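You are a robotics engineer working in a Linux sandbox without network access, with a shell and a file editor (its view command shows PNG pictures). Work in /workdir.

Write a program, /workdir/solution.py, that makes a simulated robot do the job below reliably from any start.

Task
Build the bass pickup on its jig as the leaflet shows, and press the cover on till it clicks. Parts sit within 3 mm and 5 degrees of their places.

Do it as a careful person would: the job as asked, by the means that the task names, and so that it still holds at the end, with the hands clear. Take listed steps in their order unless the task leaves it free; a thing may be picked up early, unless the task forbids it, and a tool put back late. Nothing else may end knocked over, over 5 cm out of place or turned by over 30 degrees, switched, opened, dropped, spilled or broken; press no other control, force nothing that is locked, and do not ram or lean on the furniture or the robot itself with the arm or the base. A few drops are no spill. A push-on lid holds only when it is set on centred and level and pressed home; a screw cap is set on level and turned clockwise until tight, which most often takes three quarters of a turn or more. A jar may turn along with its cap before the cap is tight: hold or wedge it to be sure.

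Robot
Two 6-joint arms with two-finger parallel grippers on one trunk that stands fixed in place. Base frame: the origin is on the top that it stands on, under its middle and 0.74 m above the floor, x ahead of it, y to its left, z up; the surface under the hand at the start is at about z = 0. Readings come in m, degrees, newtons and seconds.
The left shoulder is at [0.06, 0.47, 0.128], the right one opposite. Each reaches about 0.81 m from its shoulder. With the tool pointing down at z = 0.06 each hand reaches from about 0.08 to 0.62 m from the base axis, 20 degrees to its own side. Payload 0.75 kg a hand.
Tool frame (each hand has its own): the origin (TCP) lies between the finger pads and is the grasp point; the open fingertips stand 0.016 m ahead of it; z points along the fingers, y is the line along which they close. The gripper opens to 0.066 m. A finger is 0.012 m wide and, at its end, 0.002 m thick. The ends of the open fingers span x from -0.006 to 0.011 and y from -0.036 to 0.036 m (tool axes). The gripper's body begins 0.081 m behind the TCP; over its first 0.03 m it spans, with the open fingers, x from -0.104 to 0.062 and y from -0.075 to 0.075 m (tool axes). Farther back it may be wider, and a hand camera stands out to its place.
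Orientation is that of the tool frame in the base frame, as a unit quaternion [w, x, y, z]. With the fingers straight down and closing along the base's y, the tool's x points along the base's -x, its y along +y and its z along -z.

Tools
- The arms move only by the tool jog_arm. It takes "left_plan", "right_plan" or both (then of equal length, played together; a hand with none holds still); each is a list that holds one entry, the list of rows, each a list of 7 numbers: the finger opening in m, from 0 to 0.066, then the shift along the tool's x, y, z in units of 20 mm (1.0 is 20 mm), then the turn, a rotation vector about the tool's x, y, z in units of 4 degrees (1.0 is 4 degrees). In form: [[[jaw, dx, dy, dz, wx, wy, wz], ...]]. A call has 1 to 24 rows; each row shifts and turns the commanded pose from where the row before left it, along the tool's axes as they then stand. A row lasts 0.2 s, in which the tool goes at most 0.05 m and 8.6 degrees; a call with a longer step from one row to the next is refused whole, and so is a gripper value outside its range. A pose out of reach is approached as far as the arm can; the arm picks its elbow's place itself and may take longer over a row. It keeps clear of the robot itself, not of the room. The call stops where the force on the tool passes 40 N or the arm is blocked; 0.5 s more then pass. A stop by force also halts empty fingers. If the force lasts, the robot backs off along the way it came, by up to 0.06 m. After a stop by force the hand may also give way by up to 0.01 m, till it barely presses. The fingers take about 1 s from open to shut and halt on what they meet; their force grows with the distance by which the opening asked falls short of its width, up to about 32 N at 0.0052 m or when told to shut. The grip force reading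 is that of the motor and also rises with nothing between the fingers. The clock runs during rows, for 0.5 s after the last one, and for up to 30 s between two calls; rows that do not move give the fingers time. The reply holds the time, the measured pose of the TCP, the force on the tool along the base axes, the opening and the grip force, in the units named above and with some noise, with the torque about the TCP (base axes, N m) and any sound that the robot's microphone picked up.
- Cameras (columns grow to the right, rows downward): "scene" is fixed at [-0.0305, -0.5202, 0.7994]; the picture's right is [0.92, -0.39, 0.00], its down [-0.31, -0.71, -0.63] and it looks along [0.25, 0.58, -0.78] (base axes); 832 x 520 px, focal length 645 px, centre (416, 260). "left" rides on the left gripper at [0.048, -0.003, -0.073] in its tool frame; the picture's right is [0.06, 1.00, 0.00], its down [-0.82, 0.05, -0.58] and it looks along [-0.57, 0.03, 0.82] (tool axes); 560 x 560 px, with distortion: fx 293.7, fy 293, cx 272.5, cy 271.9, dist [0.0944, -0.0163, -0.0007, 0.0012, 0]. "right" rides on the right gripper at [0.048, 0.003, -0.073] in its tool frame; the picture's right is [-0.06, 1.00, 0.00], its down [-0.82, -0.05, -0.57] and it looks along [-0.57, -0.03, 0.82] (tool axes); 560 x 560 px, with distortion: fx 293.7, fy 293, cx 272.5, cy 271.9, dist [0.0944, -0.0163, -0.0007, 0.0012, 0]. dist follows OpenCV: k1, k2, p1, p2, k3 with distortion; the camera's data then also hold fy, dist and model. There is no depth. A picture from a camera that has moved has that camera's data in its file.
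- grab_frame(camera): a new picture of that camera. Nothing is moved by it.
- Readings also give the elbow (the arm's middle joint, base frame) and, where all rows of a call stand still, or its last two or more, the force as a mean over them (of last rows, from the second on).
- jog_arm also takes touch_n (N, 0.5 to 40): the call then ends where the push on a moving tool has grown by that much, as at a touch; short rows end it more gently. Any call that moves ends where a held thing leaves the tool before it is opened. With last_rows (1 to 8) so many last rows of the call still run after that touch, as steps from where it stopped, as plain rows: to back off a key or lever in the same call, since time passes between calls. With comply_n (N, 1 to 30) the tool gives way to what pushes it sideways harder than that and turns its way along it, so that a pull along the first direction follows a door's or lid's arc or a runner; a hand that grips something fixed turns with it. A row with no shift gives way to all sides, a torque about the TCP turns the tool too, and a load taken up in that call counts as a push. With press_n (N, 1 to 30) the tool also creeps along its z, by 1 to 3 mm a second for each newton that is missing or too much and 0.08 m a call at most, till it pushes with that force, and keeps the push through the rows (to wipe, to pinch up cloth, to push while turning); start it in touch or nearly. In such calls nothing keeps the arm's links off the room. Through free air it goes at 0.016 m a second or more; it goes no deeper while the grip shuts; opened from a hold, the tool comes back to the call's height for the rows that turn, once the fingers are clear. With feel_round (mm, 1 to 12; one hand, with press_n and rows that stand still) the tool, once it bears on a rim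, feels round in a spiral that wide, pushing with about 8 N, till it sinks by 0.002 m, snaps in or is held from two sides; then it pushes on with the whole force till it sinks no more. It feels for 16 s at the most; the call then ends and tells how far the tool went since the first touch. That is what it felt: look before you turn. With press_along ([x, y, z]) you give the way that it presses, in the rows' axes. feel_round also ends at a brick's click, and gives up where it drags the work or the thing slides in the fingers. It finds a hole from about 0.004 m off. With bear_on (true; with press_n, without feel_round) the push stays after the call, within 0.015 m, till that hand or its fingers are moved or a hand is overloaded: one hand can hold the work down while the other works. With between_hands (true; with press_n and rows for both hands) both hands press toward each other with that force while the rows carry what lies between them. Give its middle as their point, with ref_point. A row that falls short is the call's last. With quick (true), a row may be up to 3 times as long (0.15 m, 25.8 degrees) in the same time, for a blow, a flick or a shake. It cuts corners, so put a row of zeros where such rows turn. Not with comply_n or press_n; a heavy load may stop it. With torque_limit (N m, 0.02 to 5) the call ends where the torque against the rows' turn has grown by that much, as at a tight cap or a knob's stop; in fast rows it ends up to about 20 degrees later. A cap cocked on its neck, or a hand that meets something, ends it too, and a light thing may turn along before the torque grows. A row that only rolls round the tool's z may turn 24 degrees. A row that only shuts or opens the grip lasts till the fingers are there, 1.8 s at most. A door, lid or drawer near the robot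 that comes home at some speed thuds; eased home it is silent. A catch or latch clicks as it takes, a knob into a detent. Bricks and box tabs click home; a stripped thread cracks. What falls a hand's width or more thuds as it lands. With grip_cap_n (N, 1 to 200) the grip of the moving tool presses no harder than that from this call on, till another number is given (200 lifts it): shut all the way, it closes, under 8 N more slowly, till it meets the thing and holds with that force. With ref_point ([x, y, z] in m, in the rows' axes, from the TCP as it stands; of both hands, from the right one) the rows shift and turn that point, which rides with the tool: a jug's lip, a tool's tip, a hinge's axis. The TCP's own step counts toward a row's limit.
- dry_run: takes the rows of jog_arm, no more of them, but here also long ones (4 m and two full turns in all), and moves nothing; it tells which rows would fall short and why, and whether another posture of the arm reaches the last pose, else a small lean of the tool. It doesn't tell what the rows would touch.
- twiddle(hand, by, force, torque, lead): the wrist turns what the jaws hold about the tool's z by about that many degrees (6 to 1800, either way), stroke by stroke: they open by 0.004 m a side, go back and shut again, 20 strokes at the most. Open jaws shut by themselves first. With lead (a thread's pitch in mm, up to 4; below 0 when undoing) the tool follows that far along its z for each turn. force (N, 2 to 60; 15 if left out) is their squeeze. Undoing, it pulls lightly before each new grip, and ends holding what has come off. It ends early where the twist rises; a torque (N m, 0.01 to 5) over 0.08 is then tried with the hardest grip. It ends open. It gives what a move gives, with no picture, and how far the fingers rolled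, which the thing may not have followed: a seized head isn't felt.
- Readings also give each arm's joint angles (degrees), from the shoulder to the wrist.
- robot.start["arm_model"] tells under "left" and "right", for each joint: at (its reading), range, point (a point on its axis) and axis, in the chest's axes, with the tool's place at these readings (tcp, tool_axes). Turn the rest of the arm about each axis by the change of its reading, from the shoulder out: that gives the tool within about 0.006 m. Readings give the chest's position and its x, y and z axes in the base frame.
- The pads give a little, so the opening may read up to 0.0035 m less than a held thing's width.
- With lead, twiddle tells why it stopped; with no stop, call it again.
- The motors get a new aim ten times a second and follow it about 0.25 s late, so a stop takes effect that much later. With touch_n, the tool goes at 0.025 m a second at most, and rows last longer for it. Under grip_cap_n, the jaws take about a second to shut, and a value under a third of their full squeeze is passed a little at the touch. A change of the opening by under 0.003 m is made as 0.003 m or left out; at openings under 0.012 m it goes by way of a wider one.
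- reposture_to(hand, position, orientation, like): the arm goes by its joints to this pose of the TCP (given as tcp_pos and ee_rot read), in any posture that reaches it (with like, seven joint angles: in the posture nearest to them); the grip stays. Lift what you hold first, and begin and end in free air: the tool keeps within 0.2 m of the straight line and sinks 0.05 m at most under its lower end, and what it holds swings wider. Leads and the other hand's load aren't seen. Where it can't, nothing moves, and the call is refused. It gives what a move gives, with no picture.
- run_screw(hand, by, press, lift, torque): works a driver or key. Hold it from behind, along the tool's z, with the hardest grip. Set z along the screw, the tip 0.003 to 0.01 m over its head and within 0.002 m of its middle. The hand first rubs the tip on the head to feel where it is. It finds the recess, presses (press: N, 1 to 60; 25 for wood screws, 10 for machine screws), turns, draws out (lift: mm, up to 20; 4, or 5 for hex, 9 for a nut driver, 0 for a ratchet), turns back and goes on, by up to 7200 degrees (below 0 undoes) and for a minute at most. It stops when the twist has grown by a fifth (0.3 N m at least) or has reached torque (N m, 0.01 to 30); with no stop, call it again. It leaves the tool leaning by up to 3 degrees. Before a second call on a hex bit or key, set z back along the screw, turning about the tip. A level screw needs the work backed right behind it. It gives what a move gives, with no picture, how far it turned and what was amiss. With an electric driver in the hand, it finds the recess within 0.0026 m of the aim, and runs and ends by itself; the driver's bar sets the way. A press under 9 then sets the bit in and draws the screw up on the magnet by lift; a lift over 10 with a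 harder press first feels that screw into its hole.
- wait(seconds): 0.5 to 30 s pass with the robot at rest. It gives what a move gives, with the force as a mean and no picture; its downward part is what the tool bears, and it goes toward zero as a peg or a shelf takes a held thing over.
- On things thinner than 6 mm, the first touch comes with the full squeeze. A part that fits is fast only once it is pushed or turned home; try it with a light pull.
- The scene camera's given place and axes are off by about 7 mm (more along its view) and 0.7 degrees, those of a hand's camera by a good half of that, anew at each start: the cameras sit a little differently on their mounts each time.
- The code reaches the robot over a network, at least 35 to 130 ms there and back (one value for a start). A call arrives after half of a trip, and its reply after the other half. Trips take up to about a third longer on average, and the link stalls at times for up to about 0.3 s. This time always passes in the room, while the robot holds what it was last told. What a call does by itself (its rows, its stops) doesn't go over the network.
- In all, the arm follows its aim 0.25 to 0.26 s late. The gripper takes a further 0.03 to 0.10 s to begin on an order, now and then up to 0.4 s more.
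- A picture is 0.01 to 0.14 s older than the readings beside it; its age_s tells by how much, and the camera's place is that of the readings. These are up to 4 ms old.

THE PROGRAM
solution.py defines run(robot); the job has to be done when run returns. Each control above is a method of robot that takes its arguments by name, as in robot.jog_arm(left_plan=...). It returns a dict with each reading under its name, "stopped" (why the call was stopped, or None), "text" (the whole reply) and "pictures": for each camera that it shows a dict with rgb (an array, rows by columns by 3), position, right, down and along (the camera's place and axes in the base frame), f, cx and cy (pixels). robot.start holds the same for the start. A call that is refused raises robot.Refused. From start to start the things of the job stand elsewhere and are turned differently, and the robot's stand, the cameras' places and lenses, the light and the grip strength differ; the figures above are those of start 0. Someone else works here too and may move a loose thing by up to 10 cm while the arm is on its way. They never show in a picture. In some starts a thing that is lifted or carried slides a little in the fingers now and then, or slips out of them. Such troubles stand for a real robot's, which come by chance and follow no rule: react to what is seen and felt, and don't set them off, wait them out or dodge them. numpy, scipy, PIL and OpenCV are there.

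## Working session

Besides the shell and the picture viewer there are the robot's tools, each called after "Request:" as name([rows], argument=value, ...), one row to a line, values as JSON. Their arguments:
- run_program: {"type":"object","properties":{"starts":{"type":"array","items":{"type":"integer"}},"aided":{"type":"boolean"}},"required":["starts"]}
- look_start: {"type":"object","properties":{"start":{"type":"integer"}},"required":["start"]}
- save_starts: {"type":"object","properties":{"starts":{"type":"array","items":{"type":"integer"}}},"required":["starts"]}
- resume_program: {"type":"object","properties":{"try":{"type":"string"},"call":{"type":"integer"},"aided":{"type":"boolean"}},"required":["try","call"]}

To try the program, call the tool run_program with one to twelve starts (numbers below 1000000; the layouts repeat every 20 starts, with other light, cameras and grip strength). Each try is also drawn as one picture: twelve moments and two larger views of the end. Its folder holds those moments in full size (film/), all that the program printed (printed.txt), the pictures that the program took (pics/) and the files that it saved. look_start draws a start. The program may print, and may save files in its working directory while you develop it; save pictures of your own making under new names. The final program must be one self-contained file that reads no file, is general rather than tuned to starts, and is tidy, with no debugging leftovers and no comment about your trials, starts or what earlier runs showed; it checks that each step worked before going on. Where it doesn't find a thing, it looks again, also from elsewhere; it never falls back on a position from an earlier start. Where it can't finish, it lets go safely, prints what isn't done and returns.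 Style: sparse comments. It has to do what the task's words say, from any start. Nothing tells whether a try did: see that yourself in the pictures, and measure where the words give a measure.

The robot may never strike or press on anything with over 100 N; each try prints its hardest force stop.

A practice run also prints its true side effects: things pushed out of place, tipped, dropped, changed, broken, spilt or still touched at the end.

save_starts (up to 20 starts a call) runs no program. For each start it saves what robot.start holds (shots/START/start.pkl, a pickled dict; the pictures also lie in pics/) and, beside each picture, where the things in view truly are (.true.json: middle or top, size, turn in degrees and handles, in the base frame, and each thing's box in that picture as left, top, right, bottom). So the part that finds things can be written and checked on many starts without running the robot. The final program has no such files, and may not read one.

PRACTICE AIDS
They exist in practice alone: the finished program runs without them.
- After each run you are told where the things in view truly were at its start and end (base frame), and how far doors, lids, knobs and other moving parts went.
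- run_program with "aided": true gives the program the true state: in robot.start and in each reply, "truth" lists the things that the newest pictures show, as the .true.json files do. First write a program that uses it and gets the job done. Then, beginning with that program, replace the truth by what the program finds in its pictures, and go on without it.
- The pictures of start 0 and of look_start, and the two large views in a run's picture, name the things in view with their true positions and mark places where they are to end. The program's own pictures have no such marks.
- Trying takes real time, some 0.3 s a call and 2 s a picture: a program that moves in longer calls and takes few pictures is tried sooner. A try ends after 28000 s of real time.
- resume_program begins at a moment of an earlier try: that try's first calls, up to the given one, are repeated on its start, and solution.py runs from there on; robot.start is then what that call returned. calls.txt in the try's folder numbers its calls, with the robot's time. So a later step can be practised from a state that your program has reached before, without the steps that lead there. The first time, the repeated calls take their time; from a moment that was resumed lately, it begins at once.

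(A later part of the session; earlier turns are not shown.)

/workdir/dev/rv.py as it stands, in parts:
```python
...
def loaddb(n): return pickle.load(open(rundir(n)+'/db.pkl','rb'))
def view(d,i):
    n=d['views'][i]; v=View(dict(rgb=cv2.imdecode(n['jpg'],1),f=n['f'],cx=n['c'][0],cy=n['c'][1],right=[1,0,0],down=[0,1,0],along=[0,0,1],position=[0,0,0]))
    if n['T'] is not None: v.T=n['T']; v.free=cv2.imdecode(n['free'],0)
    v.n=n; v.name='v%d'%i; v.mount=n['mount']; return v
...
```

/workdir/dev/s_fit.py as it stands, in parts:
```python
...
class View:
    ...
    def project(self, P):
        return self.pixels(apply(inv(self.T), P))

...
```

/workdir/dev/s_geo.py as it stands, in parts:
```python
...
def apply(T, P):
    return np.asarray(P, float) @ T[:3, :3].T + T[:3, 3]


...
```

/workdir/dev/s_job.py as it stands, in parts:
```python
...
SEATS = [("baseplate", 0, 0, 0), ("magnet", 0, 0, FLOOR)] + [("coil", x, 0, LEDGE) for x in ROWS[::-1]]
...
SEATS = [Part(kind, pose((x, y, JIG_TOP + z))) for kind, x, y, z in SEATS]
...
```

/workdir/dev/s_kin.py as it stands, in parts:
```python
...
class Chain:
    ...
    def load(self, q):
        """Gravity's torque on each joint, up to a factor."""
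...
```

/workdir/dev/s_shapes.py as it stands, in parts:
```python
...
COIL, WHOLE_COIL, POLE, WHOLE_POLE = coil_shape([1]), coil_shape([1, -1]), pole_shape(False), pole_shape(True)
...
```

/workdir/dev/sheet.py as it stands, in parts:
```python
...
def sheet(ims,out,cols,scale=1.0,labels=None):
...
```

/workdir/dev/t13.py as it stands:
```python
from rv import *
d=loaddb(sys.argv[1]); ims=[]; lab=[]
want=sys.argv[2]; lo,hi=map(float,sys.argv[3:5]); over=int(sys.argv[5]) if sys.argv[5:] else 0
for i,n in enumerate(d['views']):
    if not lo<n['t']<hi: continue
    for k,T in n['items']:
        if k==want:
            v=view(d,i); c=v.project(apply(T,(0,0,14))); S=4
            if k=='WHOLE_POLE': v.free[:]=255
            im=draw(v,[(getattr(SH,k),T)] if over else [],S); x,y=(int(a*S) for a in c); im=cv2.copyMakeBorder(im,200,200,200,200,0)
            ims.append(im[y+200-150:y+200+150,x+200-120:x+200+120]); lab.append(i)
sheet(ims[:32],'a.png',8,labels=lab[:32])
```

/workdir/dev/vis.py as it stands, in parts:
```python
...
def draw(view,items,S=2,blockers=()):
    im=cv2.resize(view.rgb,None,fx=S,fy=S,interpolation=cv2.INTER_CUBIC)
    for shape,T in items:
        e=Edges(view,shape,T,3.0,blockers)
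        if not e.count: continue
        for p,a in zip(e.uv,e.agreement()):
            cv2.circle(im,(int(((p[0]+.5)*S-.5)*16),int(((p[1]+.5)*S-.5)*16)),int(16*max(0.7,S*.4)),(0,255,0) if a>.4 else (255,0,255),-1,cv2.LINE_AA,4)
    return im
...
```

```bash
cd /workdir/dev; cut -c1-150 ../runs/018_start0/dbg.txt | grep -v "  look\|settle" | awk '$1>330' | grep -v "bearer\|see " | head -120
```

```text
 336.9   held pole 0.65 0.65 82 [-0.89 -0.07 -0.06  0.15  0.55  0.  ]
 338.1   held pole 0.62 0.62 82 [-0.86  0.06 -0.08 -0.3   0.64 -0.  ]
 343.1   lower [ 0.58  1.45 16.11  0.39 -0.09 -0.16] [0. 0.] [0.4, 0.4, 0.8]
 344.1   lower [ 0.55  1.12 14.51  0.32 -0.01 -0.08] [0. 0.] [0.5, 0.6, 4.6]
 345.4   lower [-0.37 -0.69 10.7   0.25  0.07  0.07] [-0.53 -1.08] [3.0, 6.8, -0.5]
 347.0   lower [-0.3  -0.71  7.79  0.39 -0.1  -0.52] [-0.53 -1.08] [1.2, -1.3, 1.4]
 348.4   held pole 0.59 0.59 82 [ 0.01 -0.02 -0.07 -0.04  2.94 -0.01]
 348.4   before release [-0.3  -1.11  8.05 -2.23  0.47 -0.15]
 353.6   inspect [0.67 0.68 0.73 0.7  0.46 0.13 0.2 ] [-0.42  1.25  2.73  4.34  6.83 12.18 17.37]
 353.6   inspect pole 0.67 44 [-0.07 -0.26 -0.42  0.81 -0.31 -0.  ]
 353.6 PLAN 9 pole [ -99.82 -268.53    9.8 ] right 0.58 to [-11.53  -9.5   32.9 ] hold [0. 0. 0.]
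 364.8   grip pole 8.00 [ 0.01 -0.11  0.5 ]
 371.0   held pole 0.64 0.64 82 [ 0.48 -0.29  0.02  0.91 -0.1  -0.  ]
 372.3   held pole 0.61 0.61 82 [ 0.5  -0.34  0.02  1.11 -0.04 -0.  ]
 377.1   lower [ 0.88  1.13 17.23  0.31 -0.17  0.07] [0. 0.] [0.4, -1.1, 4.6]
 378.0   lower [ 1.05  1.11 17.12  0.29 -0.33  0.07] [0. 0.] [1.4, 2.3, 10.2]
 379.4   lower [ 0.9   1.19 17.13  0.63 -0.2  -0.1 ] [-0.82 -0.87] [2.3, 6.9, 4.9]
 380.2   lower [-0.07 -0.61 14.63  0.39 -0.1  -0.27] [-1.55 -1.83] [2.7, 6.8, 0.8]
 381.8   lower [-0.06 -0.72 10.71  0.53 -0.28 -0.21] [-1.55 -1.83] [2.8, 4.8, 1.7]
 382.5   lower [-0.05 -0.72 10.51  0.53 -0.28 -0.22] [-1.55 -1.83] [0.7, -0.6, 0.9]
 383.5   lower [-0.14 -0.76  9.23  0.23 -0.09 -0.12] [-1.46 -0.63] [-1.9, -6.4, -0.8]
 384.7   lower [-0.59  0.35  8.63  0.46 -0.19 -0.13] [-1.46 -0.63] [0.9, 1.5, 2.6]
 386.0   held pole 0.54 0.54 82 [ 0.41 -0.5   0.13  1.58 -0.39 -0.01]
 386.0   before release [-0.29  0.23  7.9   0.22 -0.62  0.16]
 391.0   inspect [0.69 0.67 0.63 0.58 0.51 0.16 0.12] [-0.84  1.4   3.27  5.18  6.89 11.79 16.47]
 391.0   inspect pole 0.69 44 [-0.05 -0.18 -0.84  0.36 -0.42 -0.  ]
 391.0 PLAN 10 pole [ 17.3  116.79  23.01] left 0.53 to [-11.53   9.5   32.9 ] hold [ -0.   0. -60.]
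 405.4   grip pole 8.00 [-0.28  0.92  0.18]
 410.2   held pole 0.71 0.71 81 [ 0.01  0.23  0.05 -0.31  0.63 -0.  ]
 411.5   held pole 0.72 0.72 81 [-0.18  0.11  0.1   0.09  0.08 -0.  ]
 415.6   lower [-0.35  0.13 14.54 -0.17  0.05 -0.03] [0. 0.] [0.6, -0.4, 2.5]
 416.6   lower [-0.27  0.25  9.73 -0.17  0.05 -0.04] [0. 0.] [0.5, -0.4, 1.4]
 417.4   lower [-0.3   0.51  6.41  0.15  0.1  -0.05] [0. 0.] [-0.5, 4.6, 0.7]
 417.4   held pole 0.66 0.66 81 [-0.03  0.24  0.07 -0.3   0.35 -0.  ]
 417.4   before release [-0.09  0.46  6.1   0.46 -0.15 -0.13]
 422.6   inspect [0.65 0.66 0.53 0.55 0.37 0.17 0.25] [-0.38  0.76  3.6   4.81  7.81 11.59 16.93]
 422.6   inspect pole 0.65 44 [-0.12  0.1  -0.38 -0.3  -0.48  0.  ]
 422.6 PLAN 11 pole [-109.75  123.55   10.02] left 0.40 to [-11.53  28.5   32.9 ] hold [ -0.   0. -45.]
 432.6   grip pole 8.00 [-0.87  0.09 -0.83]
 438.0   held pole 0.69 0.69 81 [ 1.2   0.21 -0.03 -0.25  0.79 -0.  ]
 439.3   held pole 0.71 0.71 81 [1.14 0.12 0.02 0.03 0.5  0.  ]
 441.7   lower [ 0.16  0.05 15.71 -0.09  0.04  0.1 ] [0. 0.] [-1.3, 1.9, 1.5]
 442.7   lower [ 0.04 -0.04 11.3  -0.09  0.05  0.08] [0. 0.] [1.0, -0.4, 1.4]
 443.7   lower [-0.08  0.27  7.59 -0.09  0.05  0.07] [0. 0.] [0.0, -0.1, 0.8]
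 443.7   held pole 0.65 0.74 81 [-5.42  0.52  6.68 -1.05 -8.19  0.05]
 443.7   before release [ 3.84 -5.15  1.13 -7.12 -5.27  0.09]
 446.4   held pole 0.68 0.68 81 [ 0.22  0.07 -0.01 -0.27  0.78 -0.01]
 453.2   lower [-0.09  0.12 14.97 -0.03 -0.05 -0.01] [0. 0.] [-1.6, 1.5, 4.8]
 454.2   lower [ 0.07 -0.16 14.89 -0.34 -0.15  0.05] [0. 0.] [1.6, -2.4, 11.7]
 455.0   lower [ 0.15 -0.39 14.92 -0.56 -0.29  0.04] [-0.46  1.11] [1.7, -4.5, 9.6]
 455.8   lower [-0.28 -0.35 14.92 -0.66 -0.23  0.05] [-0.88  2.23] [2.0, -5.5, 8.6]
 456.7   lower [-0.39 -0.14 14.92 -0.66 -0.22 -0.11] [-0.12  3.16] [1.5, -4.1, 8.0]
 457.5   lower [-0.38  0.06 14.82 -0.67 -0.21 -0.36] [1.01 3.58] [2.0, -6.7, 8.3]
 458.5   held pole 0.64 0.64 81 [ 0.62  0.15  0.01 -0.61  1.94 -0.03]
 463.6   lower [ 0.43 -0.95 15.09 -0.45 -0.24  0.06] [0. 0.] [0.6, 0.4, 3.1]
 464.6   lower [ 0.63 -1.15 14.89 -0.45 -0.24  0.06] [0. 0.] [1.5, -2.8, 9.1]
 465.6   lower [ 0.65 -1.24 14.9  -0.6  -0.28  0.06] [-0.57  1.05] [3.3, -7.0, 7.8]
 466.5   lower [ 0.35 -0.94 15.   -0.6  -0.28  0.06] [-1.13  2.12] [3.6, -7.9, 4.3]
 467.6   lower [-0.84  0.77 15.32 -0.61 -0.28  0.06] [-1.56  3.24] [4.5, -8.5, 2.4]
 469.0   lower [-1.34  1.79 15.38 -0.24 -0.09  0.06] [-0.67  2.43] [-1.8, 2.7, 2.8]
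 470.0   held pole 0.66 0.66 81 [ 0.38  0.09 -0.02 -0.37  1.32 -0.02]
 477.1   lower [-0.55 -0.75 14.99 -0.29  0.05 -0.21] [0. 0.] [1.0, -0.7, 3.6]
 478.1   lower [-0.36 -0.93 14.7  -0.24 -0.11 -0.07] [0. 0.] [-1.4, -0.2, 7.3]
 479.0   lower [-0.45 -1.05 14.58 -0.28  0.04 -0.06] [0.44 1.12] [-0.2, -2.8, 7.7]
 480.2   lower [-0.56 -0.78 14.81 -0.51 -0.09 -0.42] [0.91 2.22] [1.4, -4.9, 0.5]
 481.3   lower [-0.26  0.03 14.71 -0.51 -0.09 -0.42] [1.61 3.19] [1.5, -6.3, 5.6]
 482.3   lower [-0.1   0.19 14.83 -0.56 -0.19 -0.43] [2.81 3.06] [-2.6, 1.3, 6.3]
 483.3   held pole 0.67 0.67 81 [ 0.45  0.1   0.02 -0.45  1.66 -0.02]
 488.6   lower [-0.31 -0.99 14.89 -0.26 -0.    0.  ] [0. 0.] [-1.1, 2.6, 1.5]
 489.6   lower [-0.06 -1.57 14.61 -0.57 -0.09  0.01] [0. 0.] [0.4, -2.2, 11.0]
 490.5   lower [-0.87  0.27 10.27 -0.2   0.1   0.09] [0.05 1.2 ] [0.6, -0.3, 1.2]
 491.7   lower [-0.62  0.03  9.38 -0.26 -0.01  0.14] [0.05 1.2 ] [-0.4, 0.2, 4.6]
 492.5   lower [-0.62 -0.07  9.28 -0.26 -0.01  0.14] [0.05 1.2 ] [1.1, -0.9, 8.5]
 493.9   held pole 0.65 0.65 81 [ 0.43  0.06  0.03 -0.29  1.32 -0.02]
 493.9   before release [ 0.18 -0.71  9.29 -0.41 -0.14  0.05]
 499.3   inspect [0.57 0.58 0.59 0.59 0.58 0.24 0.25] [-0.76  2.21  4.13  5.95  7.82 13.21 15.13]
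 499.3   inspect pole 0.57 44 [-0.05  0.36 -0.76 -1.26 -0.06 -0.  ]
 499.3 PLAN 12 cover [  94.49 -238.13   22.93] right 0.48 to [ 0.   0.  32.5] hold [ -0.   0. -90.]
 512.4   grip cover 49.90 [-1.03 -0.01  0.11]
 520.1   held cover 0.35 0.88 251 [-0.58 -0.14  5.2   0.47  0.5   0.18]
 521.5   held cover 0.89 0.89 251 [ 0.04 -0.01 -0.1  -0.08  0.11  0.03]
 525.7   lower [ 0.1  -0.85 14.46 -0.06  0.24 -0.06] [0. 0.] [0.7, 4.7, 0.7]
 527.2   lower [ 0.6   0.24 10.76  0.27 -0.07 -0.08] [0. 0.] [0.7, 0.3, 1.6]
 528.3   lower [ 0.43  0.48  5.27  0.1   0.08 -0.09] [0. 0.] [0.7, -0.1, 1.4]
 529.5   lower [ 0.15 -0.21  1.46  0.1   0.08 -0.1 ] [0. 0.] [0.6, 2.6, 2.0]
 530.3   lower [ 0.15 -0.1   0.96  0.1   0.08 -0.1 ] [0. 0.] [0.4, -0.9, 2.1]
 530.3   held cover 0.81 0.81 251 [-0.04  0.02 -0.16 -0.13 -0.08 -0.01]
 530.3   before release [-0.1  -0.13  0.94  0.36  0.15 -0.07]
 535.0   inspect [0.78 0.78 0.78 0.49 0.5  0.41 0.4 ] [ 0.78  0.83  0.89  5.31  8.05 12.35 12.92]
 535.0   inspect cover 0.78 232 [-0.1   0.01  0.78 -0.15 -0.12 -0.1 ]
 544.7   press [ 1.39  1.62  0.67  1.16 -0.59 -0.06] [-0.8, -2.4, 15.0]
 549.9   inspect [0.78 0.77 0.77 0.77 0.44 0.47 0.39] [ 1.63  1.67  1.71  1.77  7.23 10.02 15.11]
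 549.9   inspect cover 0.78 229 [-0.01  0.18  1.63 -0.12  0.11 -0.49]
 557.7    reply: [('heard', 'snap')]
 557.7   press [ 1.03  2.33 -0.26  1.6  -0.71  0.2 ] [-4.2, -12.6, 31.5]
 562.8   inspect [0.82 0.82 0.81 0.8  0.47 0.48 0.39] [ 0.47  0.52  0.58  0.64  9.18  9.26 14.96]
 562.8   inspect cover 0.82 205 [ 0.16  0.66  0.47 -0.17  0.36 -0.43]
```

```bash
cd /workdir/dev; python t13.py 18 WHOLE_POLE 0 600 0
```

```text
(no output)
```

View /workdir/dev/a.png

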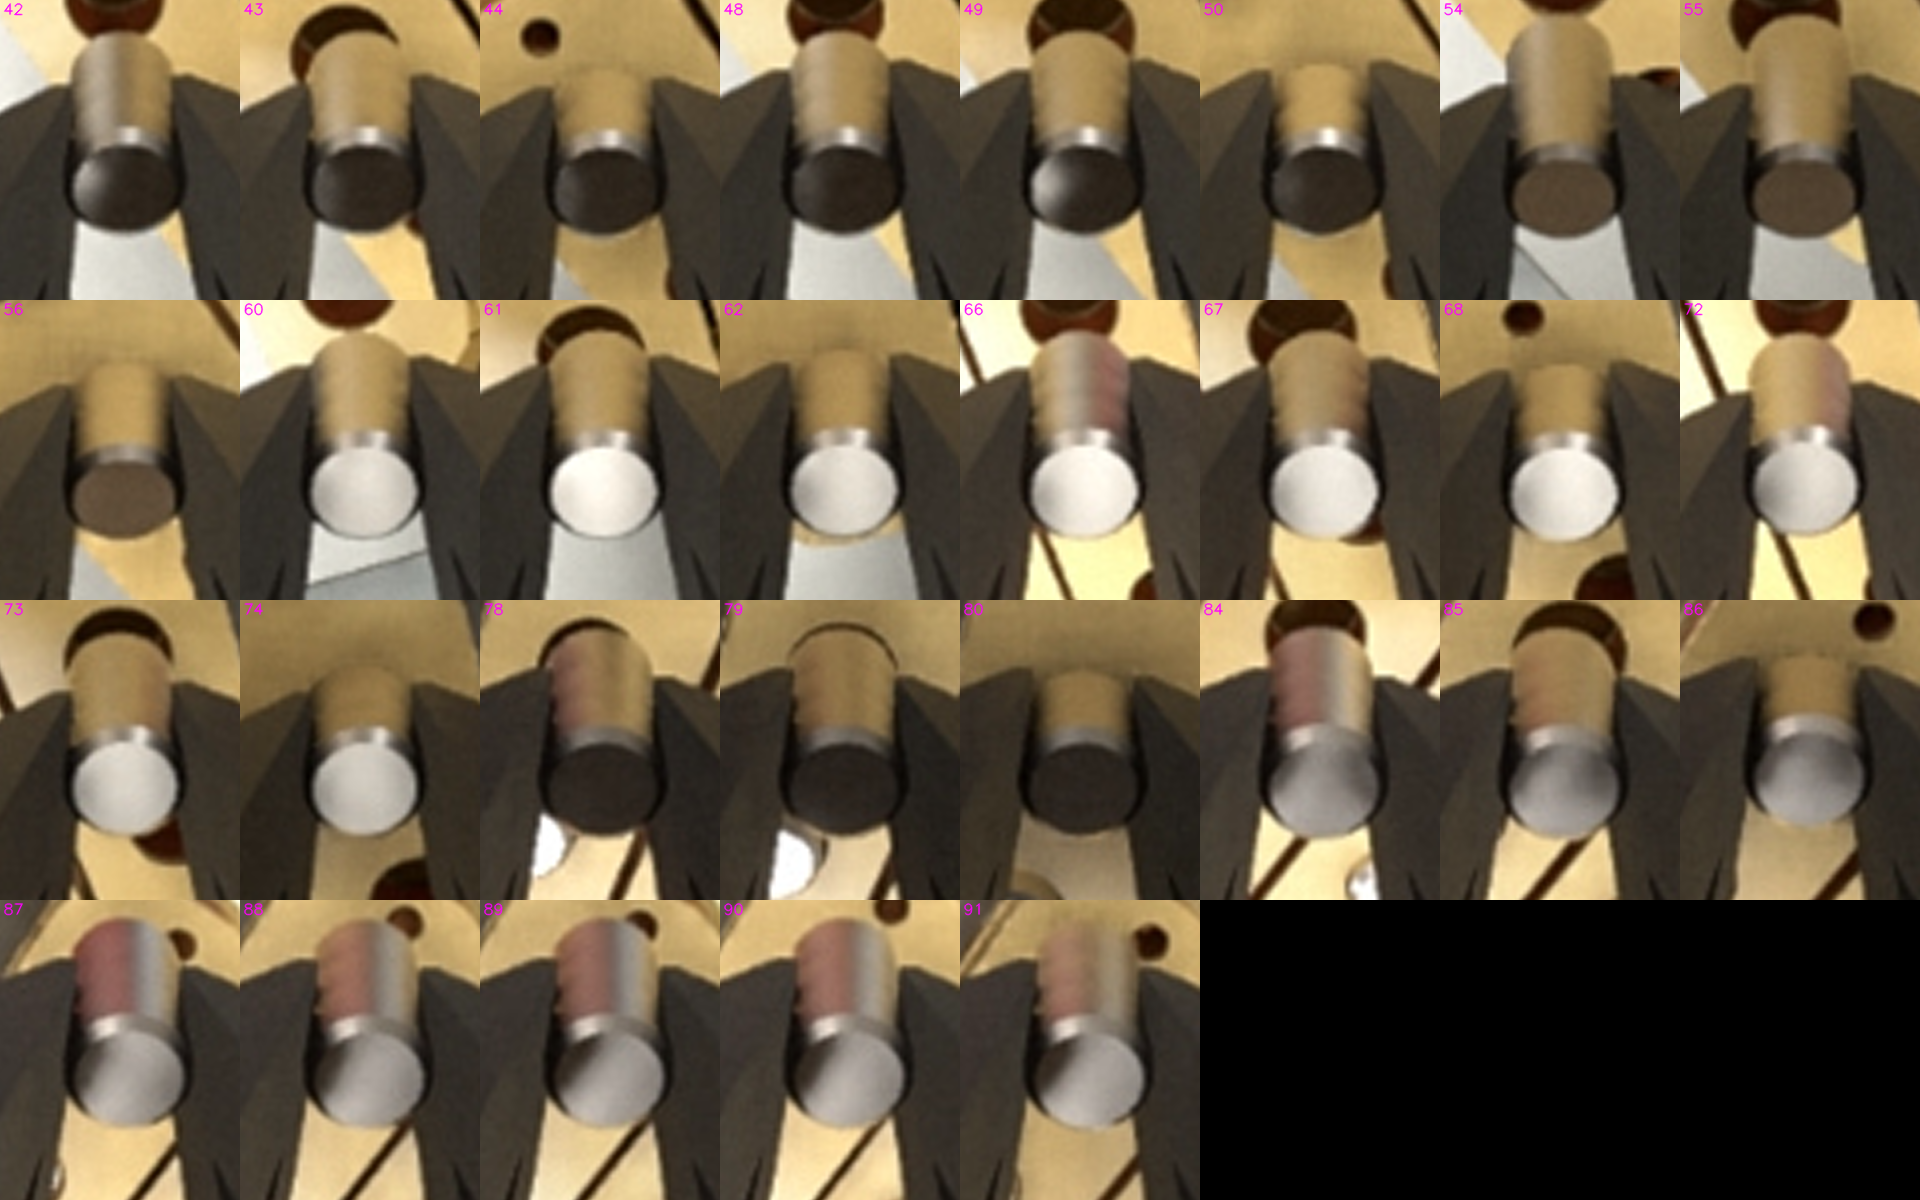

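```bash
cd /workdir/dev; cat > t14.py <<'E'
from rv import *
from s_job import SEATS
d=loaddb(sys.argv[1]); ims=[]; lab=[]
for i,k in [tuple(map(int,a.split(':'))) for a in sys.argv[3:]]:
    v=view(d,i); T=SEATS[k].T; c=v.project(apply(T,(0,0,20))); S=6
    im=draw(v,[(POLE,T)] if int(sys.argv[2]) else [],S); x,y=(int(a*S) for a in c); im=cv2.copyMakeBorder(im,200,200,200,200,0)
    ims.append(im[y+200-120:y+200+120,x+200-120:x+200+120]); lab.append('%d:%d'%(i,k))
sheet(ims,'a.png',6,labels=lab)
E
python t14.py 18 0 45:4 51:5 57:6 63:7 69:8 75:9 81:10 92:11 92:10 92:9 92:8 92:4 92:5 92:6 92:7 81:9 81:6 75:5
```

```text
(no output)
```

View /workdir/dev/a.png

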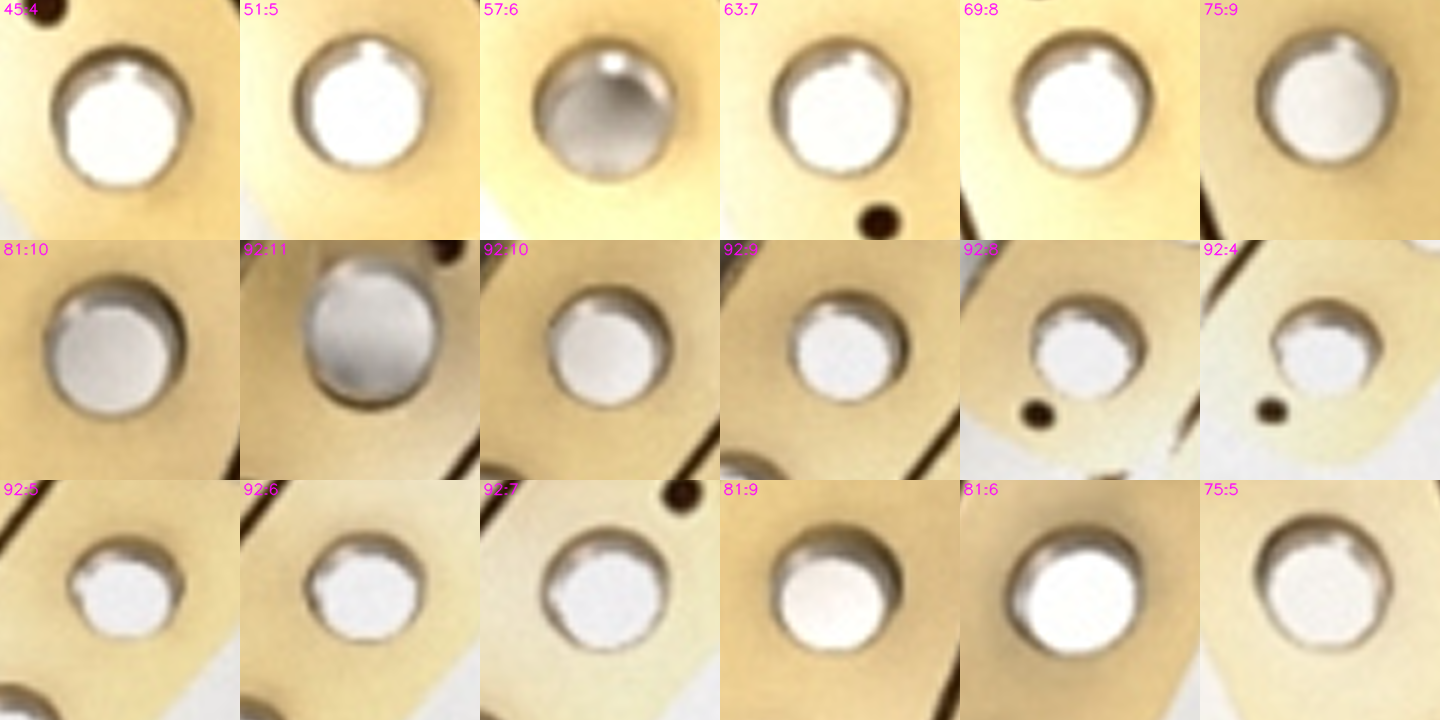

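```bash
cd /workdir/dev; cut -c1-150 ../runs/018_start0/dbg.txt | awk '$1>30 && $1<200' | grep -v "  look\|settle" | head -90
```

```text
  36.0 left fingers 0.93 [ 0.05 -0.02  0.02  0.01 -0.05 -0.02]
  48.9   see baseplate 0.79 505 [ 0.14 -0.25 -0.2  -0.03  0.08  0.02]
  48.9   see magnet 0.88 285 [-0.32 -0.55  0.37  0.31  0.03  0.33]
  48.9 STOCK [('baseplate', [-45, 205, 24], '', 0.79), ('magnet', [30, 205, 24], '', 0.88), ('coil', [126, -63, 19], '', 0.94), ('coil', [128, 68, 19]
  48.9 PLAN 0 baseplate [-44.75 205.16  24.25] left 0.12 to [ 0.  0. 31.] hold [ -0.   0. -90.]
  67.5   see baseplate 0.85 349 [-0.07  0.38  0.27 -0.11  0.02  0.  ]
  69.8   see baseplate 0.83 343 [ 0.02  0.09  0.19  0.04 -0.05 -0.  ]
  74.2   grip baseplate 44.20 [-0.17 -0.1  -0.74]
  78.6   held baseplate 0.78 0.78 316 [ 0.42  0.09  0.11 -0.26 -0.05 -0.28]
  79.7   held baseplate 0.75 0.75 314 [ 0.44  0.07  0.15  0.07 -0.11 -0.19]
  86.7   lower [ 0.7   0.12  4.42 -0.08 -0.11  0.08] [0. 0.] [0.3, -0.3, 0.6]
  87.7   lower [ 0.7  -0.4   0.52 -0.16 -0.18  0.07] [0. 0.] [0.7, -0.4, 0.9]
  87.7   held baseplate 0.76 0.76 308 [ 0.57  0.03  0.    0.25  0.01 -0.13]
  87.7   before release [ 0.58 -0.03  0.79 -0.02  0.01 -0.09]
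  92.1   inspect [0.8 0.8 0.8] [0.86 1.04 1.12]
  92.1   inspect baseplate 0.80 343 [0.59 0.04 0.86 0.15 0.54 0.04]
  92.1 PLAN 1 magnet [ 30.28 204.84  23.77] left 0.22 to [ 0.   0.  32.9] hold [ -0.   0. -90.]
  95.5   see magnet 0.80 104 [ 0.24  0.92  0.16 -0.09 -0.   -0.5 ]
  98.5   see magnet 0.81 104 [ 0.02 -0.05  0.03 -0.09  0.   -0.05]
 102.7   grip magnet 9.80 [-0.33  0.34 -0.46]
 108.3   held magnet 0.97 0.97 71 [ 0.22  0.    0.07  0.29 -0.2  -0.06]
 109.4   held magnet 0.94 0.94 71 [ 0.22  0.02  0.02  0.1   0.   -0.04]
 109.4   bearer 0.78 208 [0.54 0.04 0.74 0.21 0.48 0.01]
 111.7   lower [-0.57  0.95  2.1  -0.13 -0.   -0.22] [0. 0.] [0.5, -2.0, 3.6]
 112.7   lower [-0.5   0.78  2.09 -0.05  0.08 -0.05] [0. 0.] [-2.0, 6.0, 1.6]
 112.7   held magnet 0.89 0.89 73 [ 0.54 -0.03  0.16  0.98 -1.15  0.08]
 112.7   before release [-0.62  1.22  1.97 -1.27  0.94 -0.12]
 117.6   inspect [0.88 0.93] [0.04 2.51]
 117.6   inspect magnet 0.88 104 [-0.51  0.07  0.04  1.28 -0.26  0.03]
 117.6 PLAN 2 coil [127.67  67.53  19.44] left 0.27 to [-11.53   0.    37.65] hold [ 0.  0. 90.]
 120.0   see coil 0.99 232 [-0.18  0.02  0.09 -0.16  0.05 -0.1 ]
 122.8   see coil 0.98 232 [ 0.07 -0.07 -0.08 -0.12  0.07 -0.04]
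 131.5   grip coil 20.50 [-0.32 -0.87 -1.02]
 136.5   held coil 0.87 0.87 202 [ 0.02 -0.12  0.44  0.92  0.08 -0.09]
 137.6   held coil 0.87 0.87 202 [-0.02 -0.01  0.41  0.38 -0.05 -0.06]
 137.6   bearer 0.80 130 [ 0.43  0.24  0.71  0.18  0.53 -0.11]
 140.0   lower [-0.61  0.48  3.27 -0.23  0.06 -0.1 ] [0. 0.] [0.8, -1.7, 0.6]
 140.9   lower [-0.2   0.53  0.56  0.17 -0.01 -0.02] [0. 0.] [-1.4, 6.2, -0.7]
 140.9   held coil 0.91 0.91 202 [-0.   -0.17  0.48  1.04  0.1  -0.08]
 140.9   before release [-0.3   0.72  0.33  0.32  0.65 -0.02]
 145.8   inspect [0.94 0.94 0.94] [-0.32 -0.16 -0.06]
 145.8   inspect coil 0.94 232 [-0.08  0.69 -0.32 -0.18 -0.39 -0.04]
 145.8 PLAN 3 coil [125.75 -63.11  19.16] right 3.65 to [11.53  0.   37.65] hold [  3.14   3.14 -89.96]
 156.1   see coil 0.97 232 [-0.35 -0.27  0.99 -0.   -0.27 -0.07]
 158.8   see coil 0.97 223 [-0.21  0.06  0.46 -0.02 -0.01 -0.02]
 161.2   grip coil 20.60 [ 0.51 -0.   -0.23]
 170.1   held coil 0.90 0.90 192 [-0.22  0.01 -0.09 -1.   -0.69  0.02]
 171.2   held coil 0.92 0.92 192 [-0.22 -0.03 -0.08 -0.79 -0.75  0.03]
 171.2   bearer 0.65 5 [ 0.66  0.03  0.83  0.14  0.54 -0.64]
 177.8   lower [ 0.31  0.51  6.14  0.38  0.08 -0.09] [0. 0.] [0.2, 0.5, 1.9]
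 178.8   held coil 0.92 0.92 192 [-0.2  -0.02 -0.11 -0.83 -0.7   0.04]
 178.8   bearer 0.40 9 [0.59 0.04 0.86 0.15 0.54 0.04]
 182.1   lower [ 1.78 -0.15  6.78  0.15 -0.36 -0.03] [0. 0.] [0.4, 1.6, 0.7]
 183.1   lower [-0.02 -0.82  6.63 -0.03  0.12 -0.03] [0. 0.] [-2.0, -4.3, 0.3]
 184.1   lower [0.95 1.29 6.39 0.22 0.04 0.05] [0.03 1.2 ] [-2.6, -7.2, -1.4]
 185.0   held coil 0.91 0.91 192 [-0.22 -0.02 -0.08 -0.87 -0.74  0.04]
 185.0   bearer 0.25 12 [0.59 0.04 0.86 0.15 0.54 0.04]
 192.4   lower [-0.74 -0.27  5.06 -0.1   0.29 -0.13] [0. 0.] [0.1, -2.1, 0.1]
 192.4   held coil 0.92 0.92 192 [-0.19  0.05 -0.15 -1.16 -0.64  0.07]
 192.4   before release [-0.79 -0.32  4.99 -0.23  0.56 -0.14]
 197.5   inspect [0.93 0.93 0.93] [-0.19 -0.06  0.04]
 197.5   inspect coil 0.93 232 [-0.06  0.56 -0.19 -0.07 -1.18 -0.25]
 197.5 PLAN 4 pole [  26.46 -142.13   23.04] right 0.29 to [ 11.53 -28.5   32.9 ] hold [ 0.  0. 30.]
```

```bash
cd /workdir/dev; grep "reply:\|STOP" ../runs/018_start0/dbg.txt; cat ../runs/018_start0/printed.txt | tail -5; sed -n 1,12p ../runs/018_start0/calls.txt | cut -c1-200; awk '{print $2,$3,$4}' ../runs/018_start0/calls.txt | grep -o "jog_arm\|grab_frame\|reposture_to\|dry_run" | sort | uniq -c; cp s_job.py s_job_v1.txt; python - <<'E'
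import pickle
s=pickle.load(open('/workdir/shots/0/start.pkl','rb'))
print([k for k in s.keys()])
E
```

```text
 557.7    reply: [('heard', 'snap')]
1 1.0 s reposture_to
2 1.9 s reposture_to
3 5.5 s jog_arm
4 10.9 s jog_arm
5 11.6 s jog_arm
6 11.7 s grab_frame
7 15.4 s jog_arm
8 15.4 s grab_frame
9 17.4 s jog_arm
10 17.4 s grab_frame
11 19.8 s jog_arm
12 19.8 s grab_frame
    101 grab_frame
    347 jog_arm
      4 reposture_to
['stopped', 'text', 'time', 'left_tcp_pos', 'left_ee_rot', 'left_force', 'left_wrist_torque', 'left_grip_width', 'left_grip_force', 'left_joint angles', 'left_elbow', 'right_tcp_pos', 'right_ee_rot', 'right_force', 'right_wrist_torque', 'right_grip_width', 'right_grip_force', 'right_joint angles', 'right_elbow', 'chest position', 'chest axes', 'pictures', 'arm_model']
```

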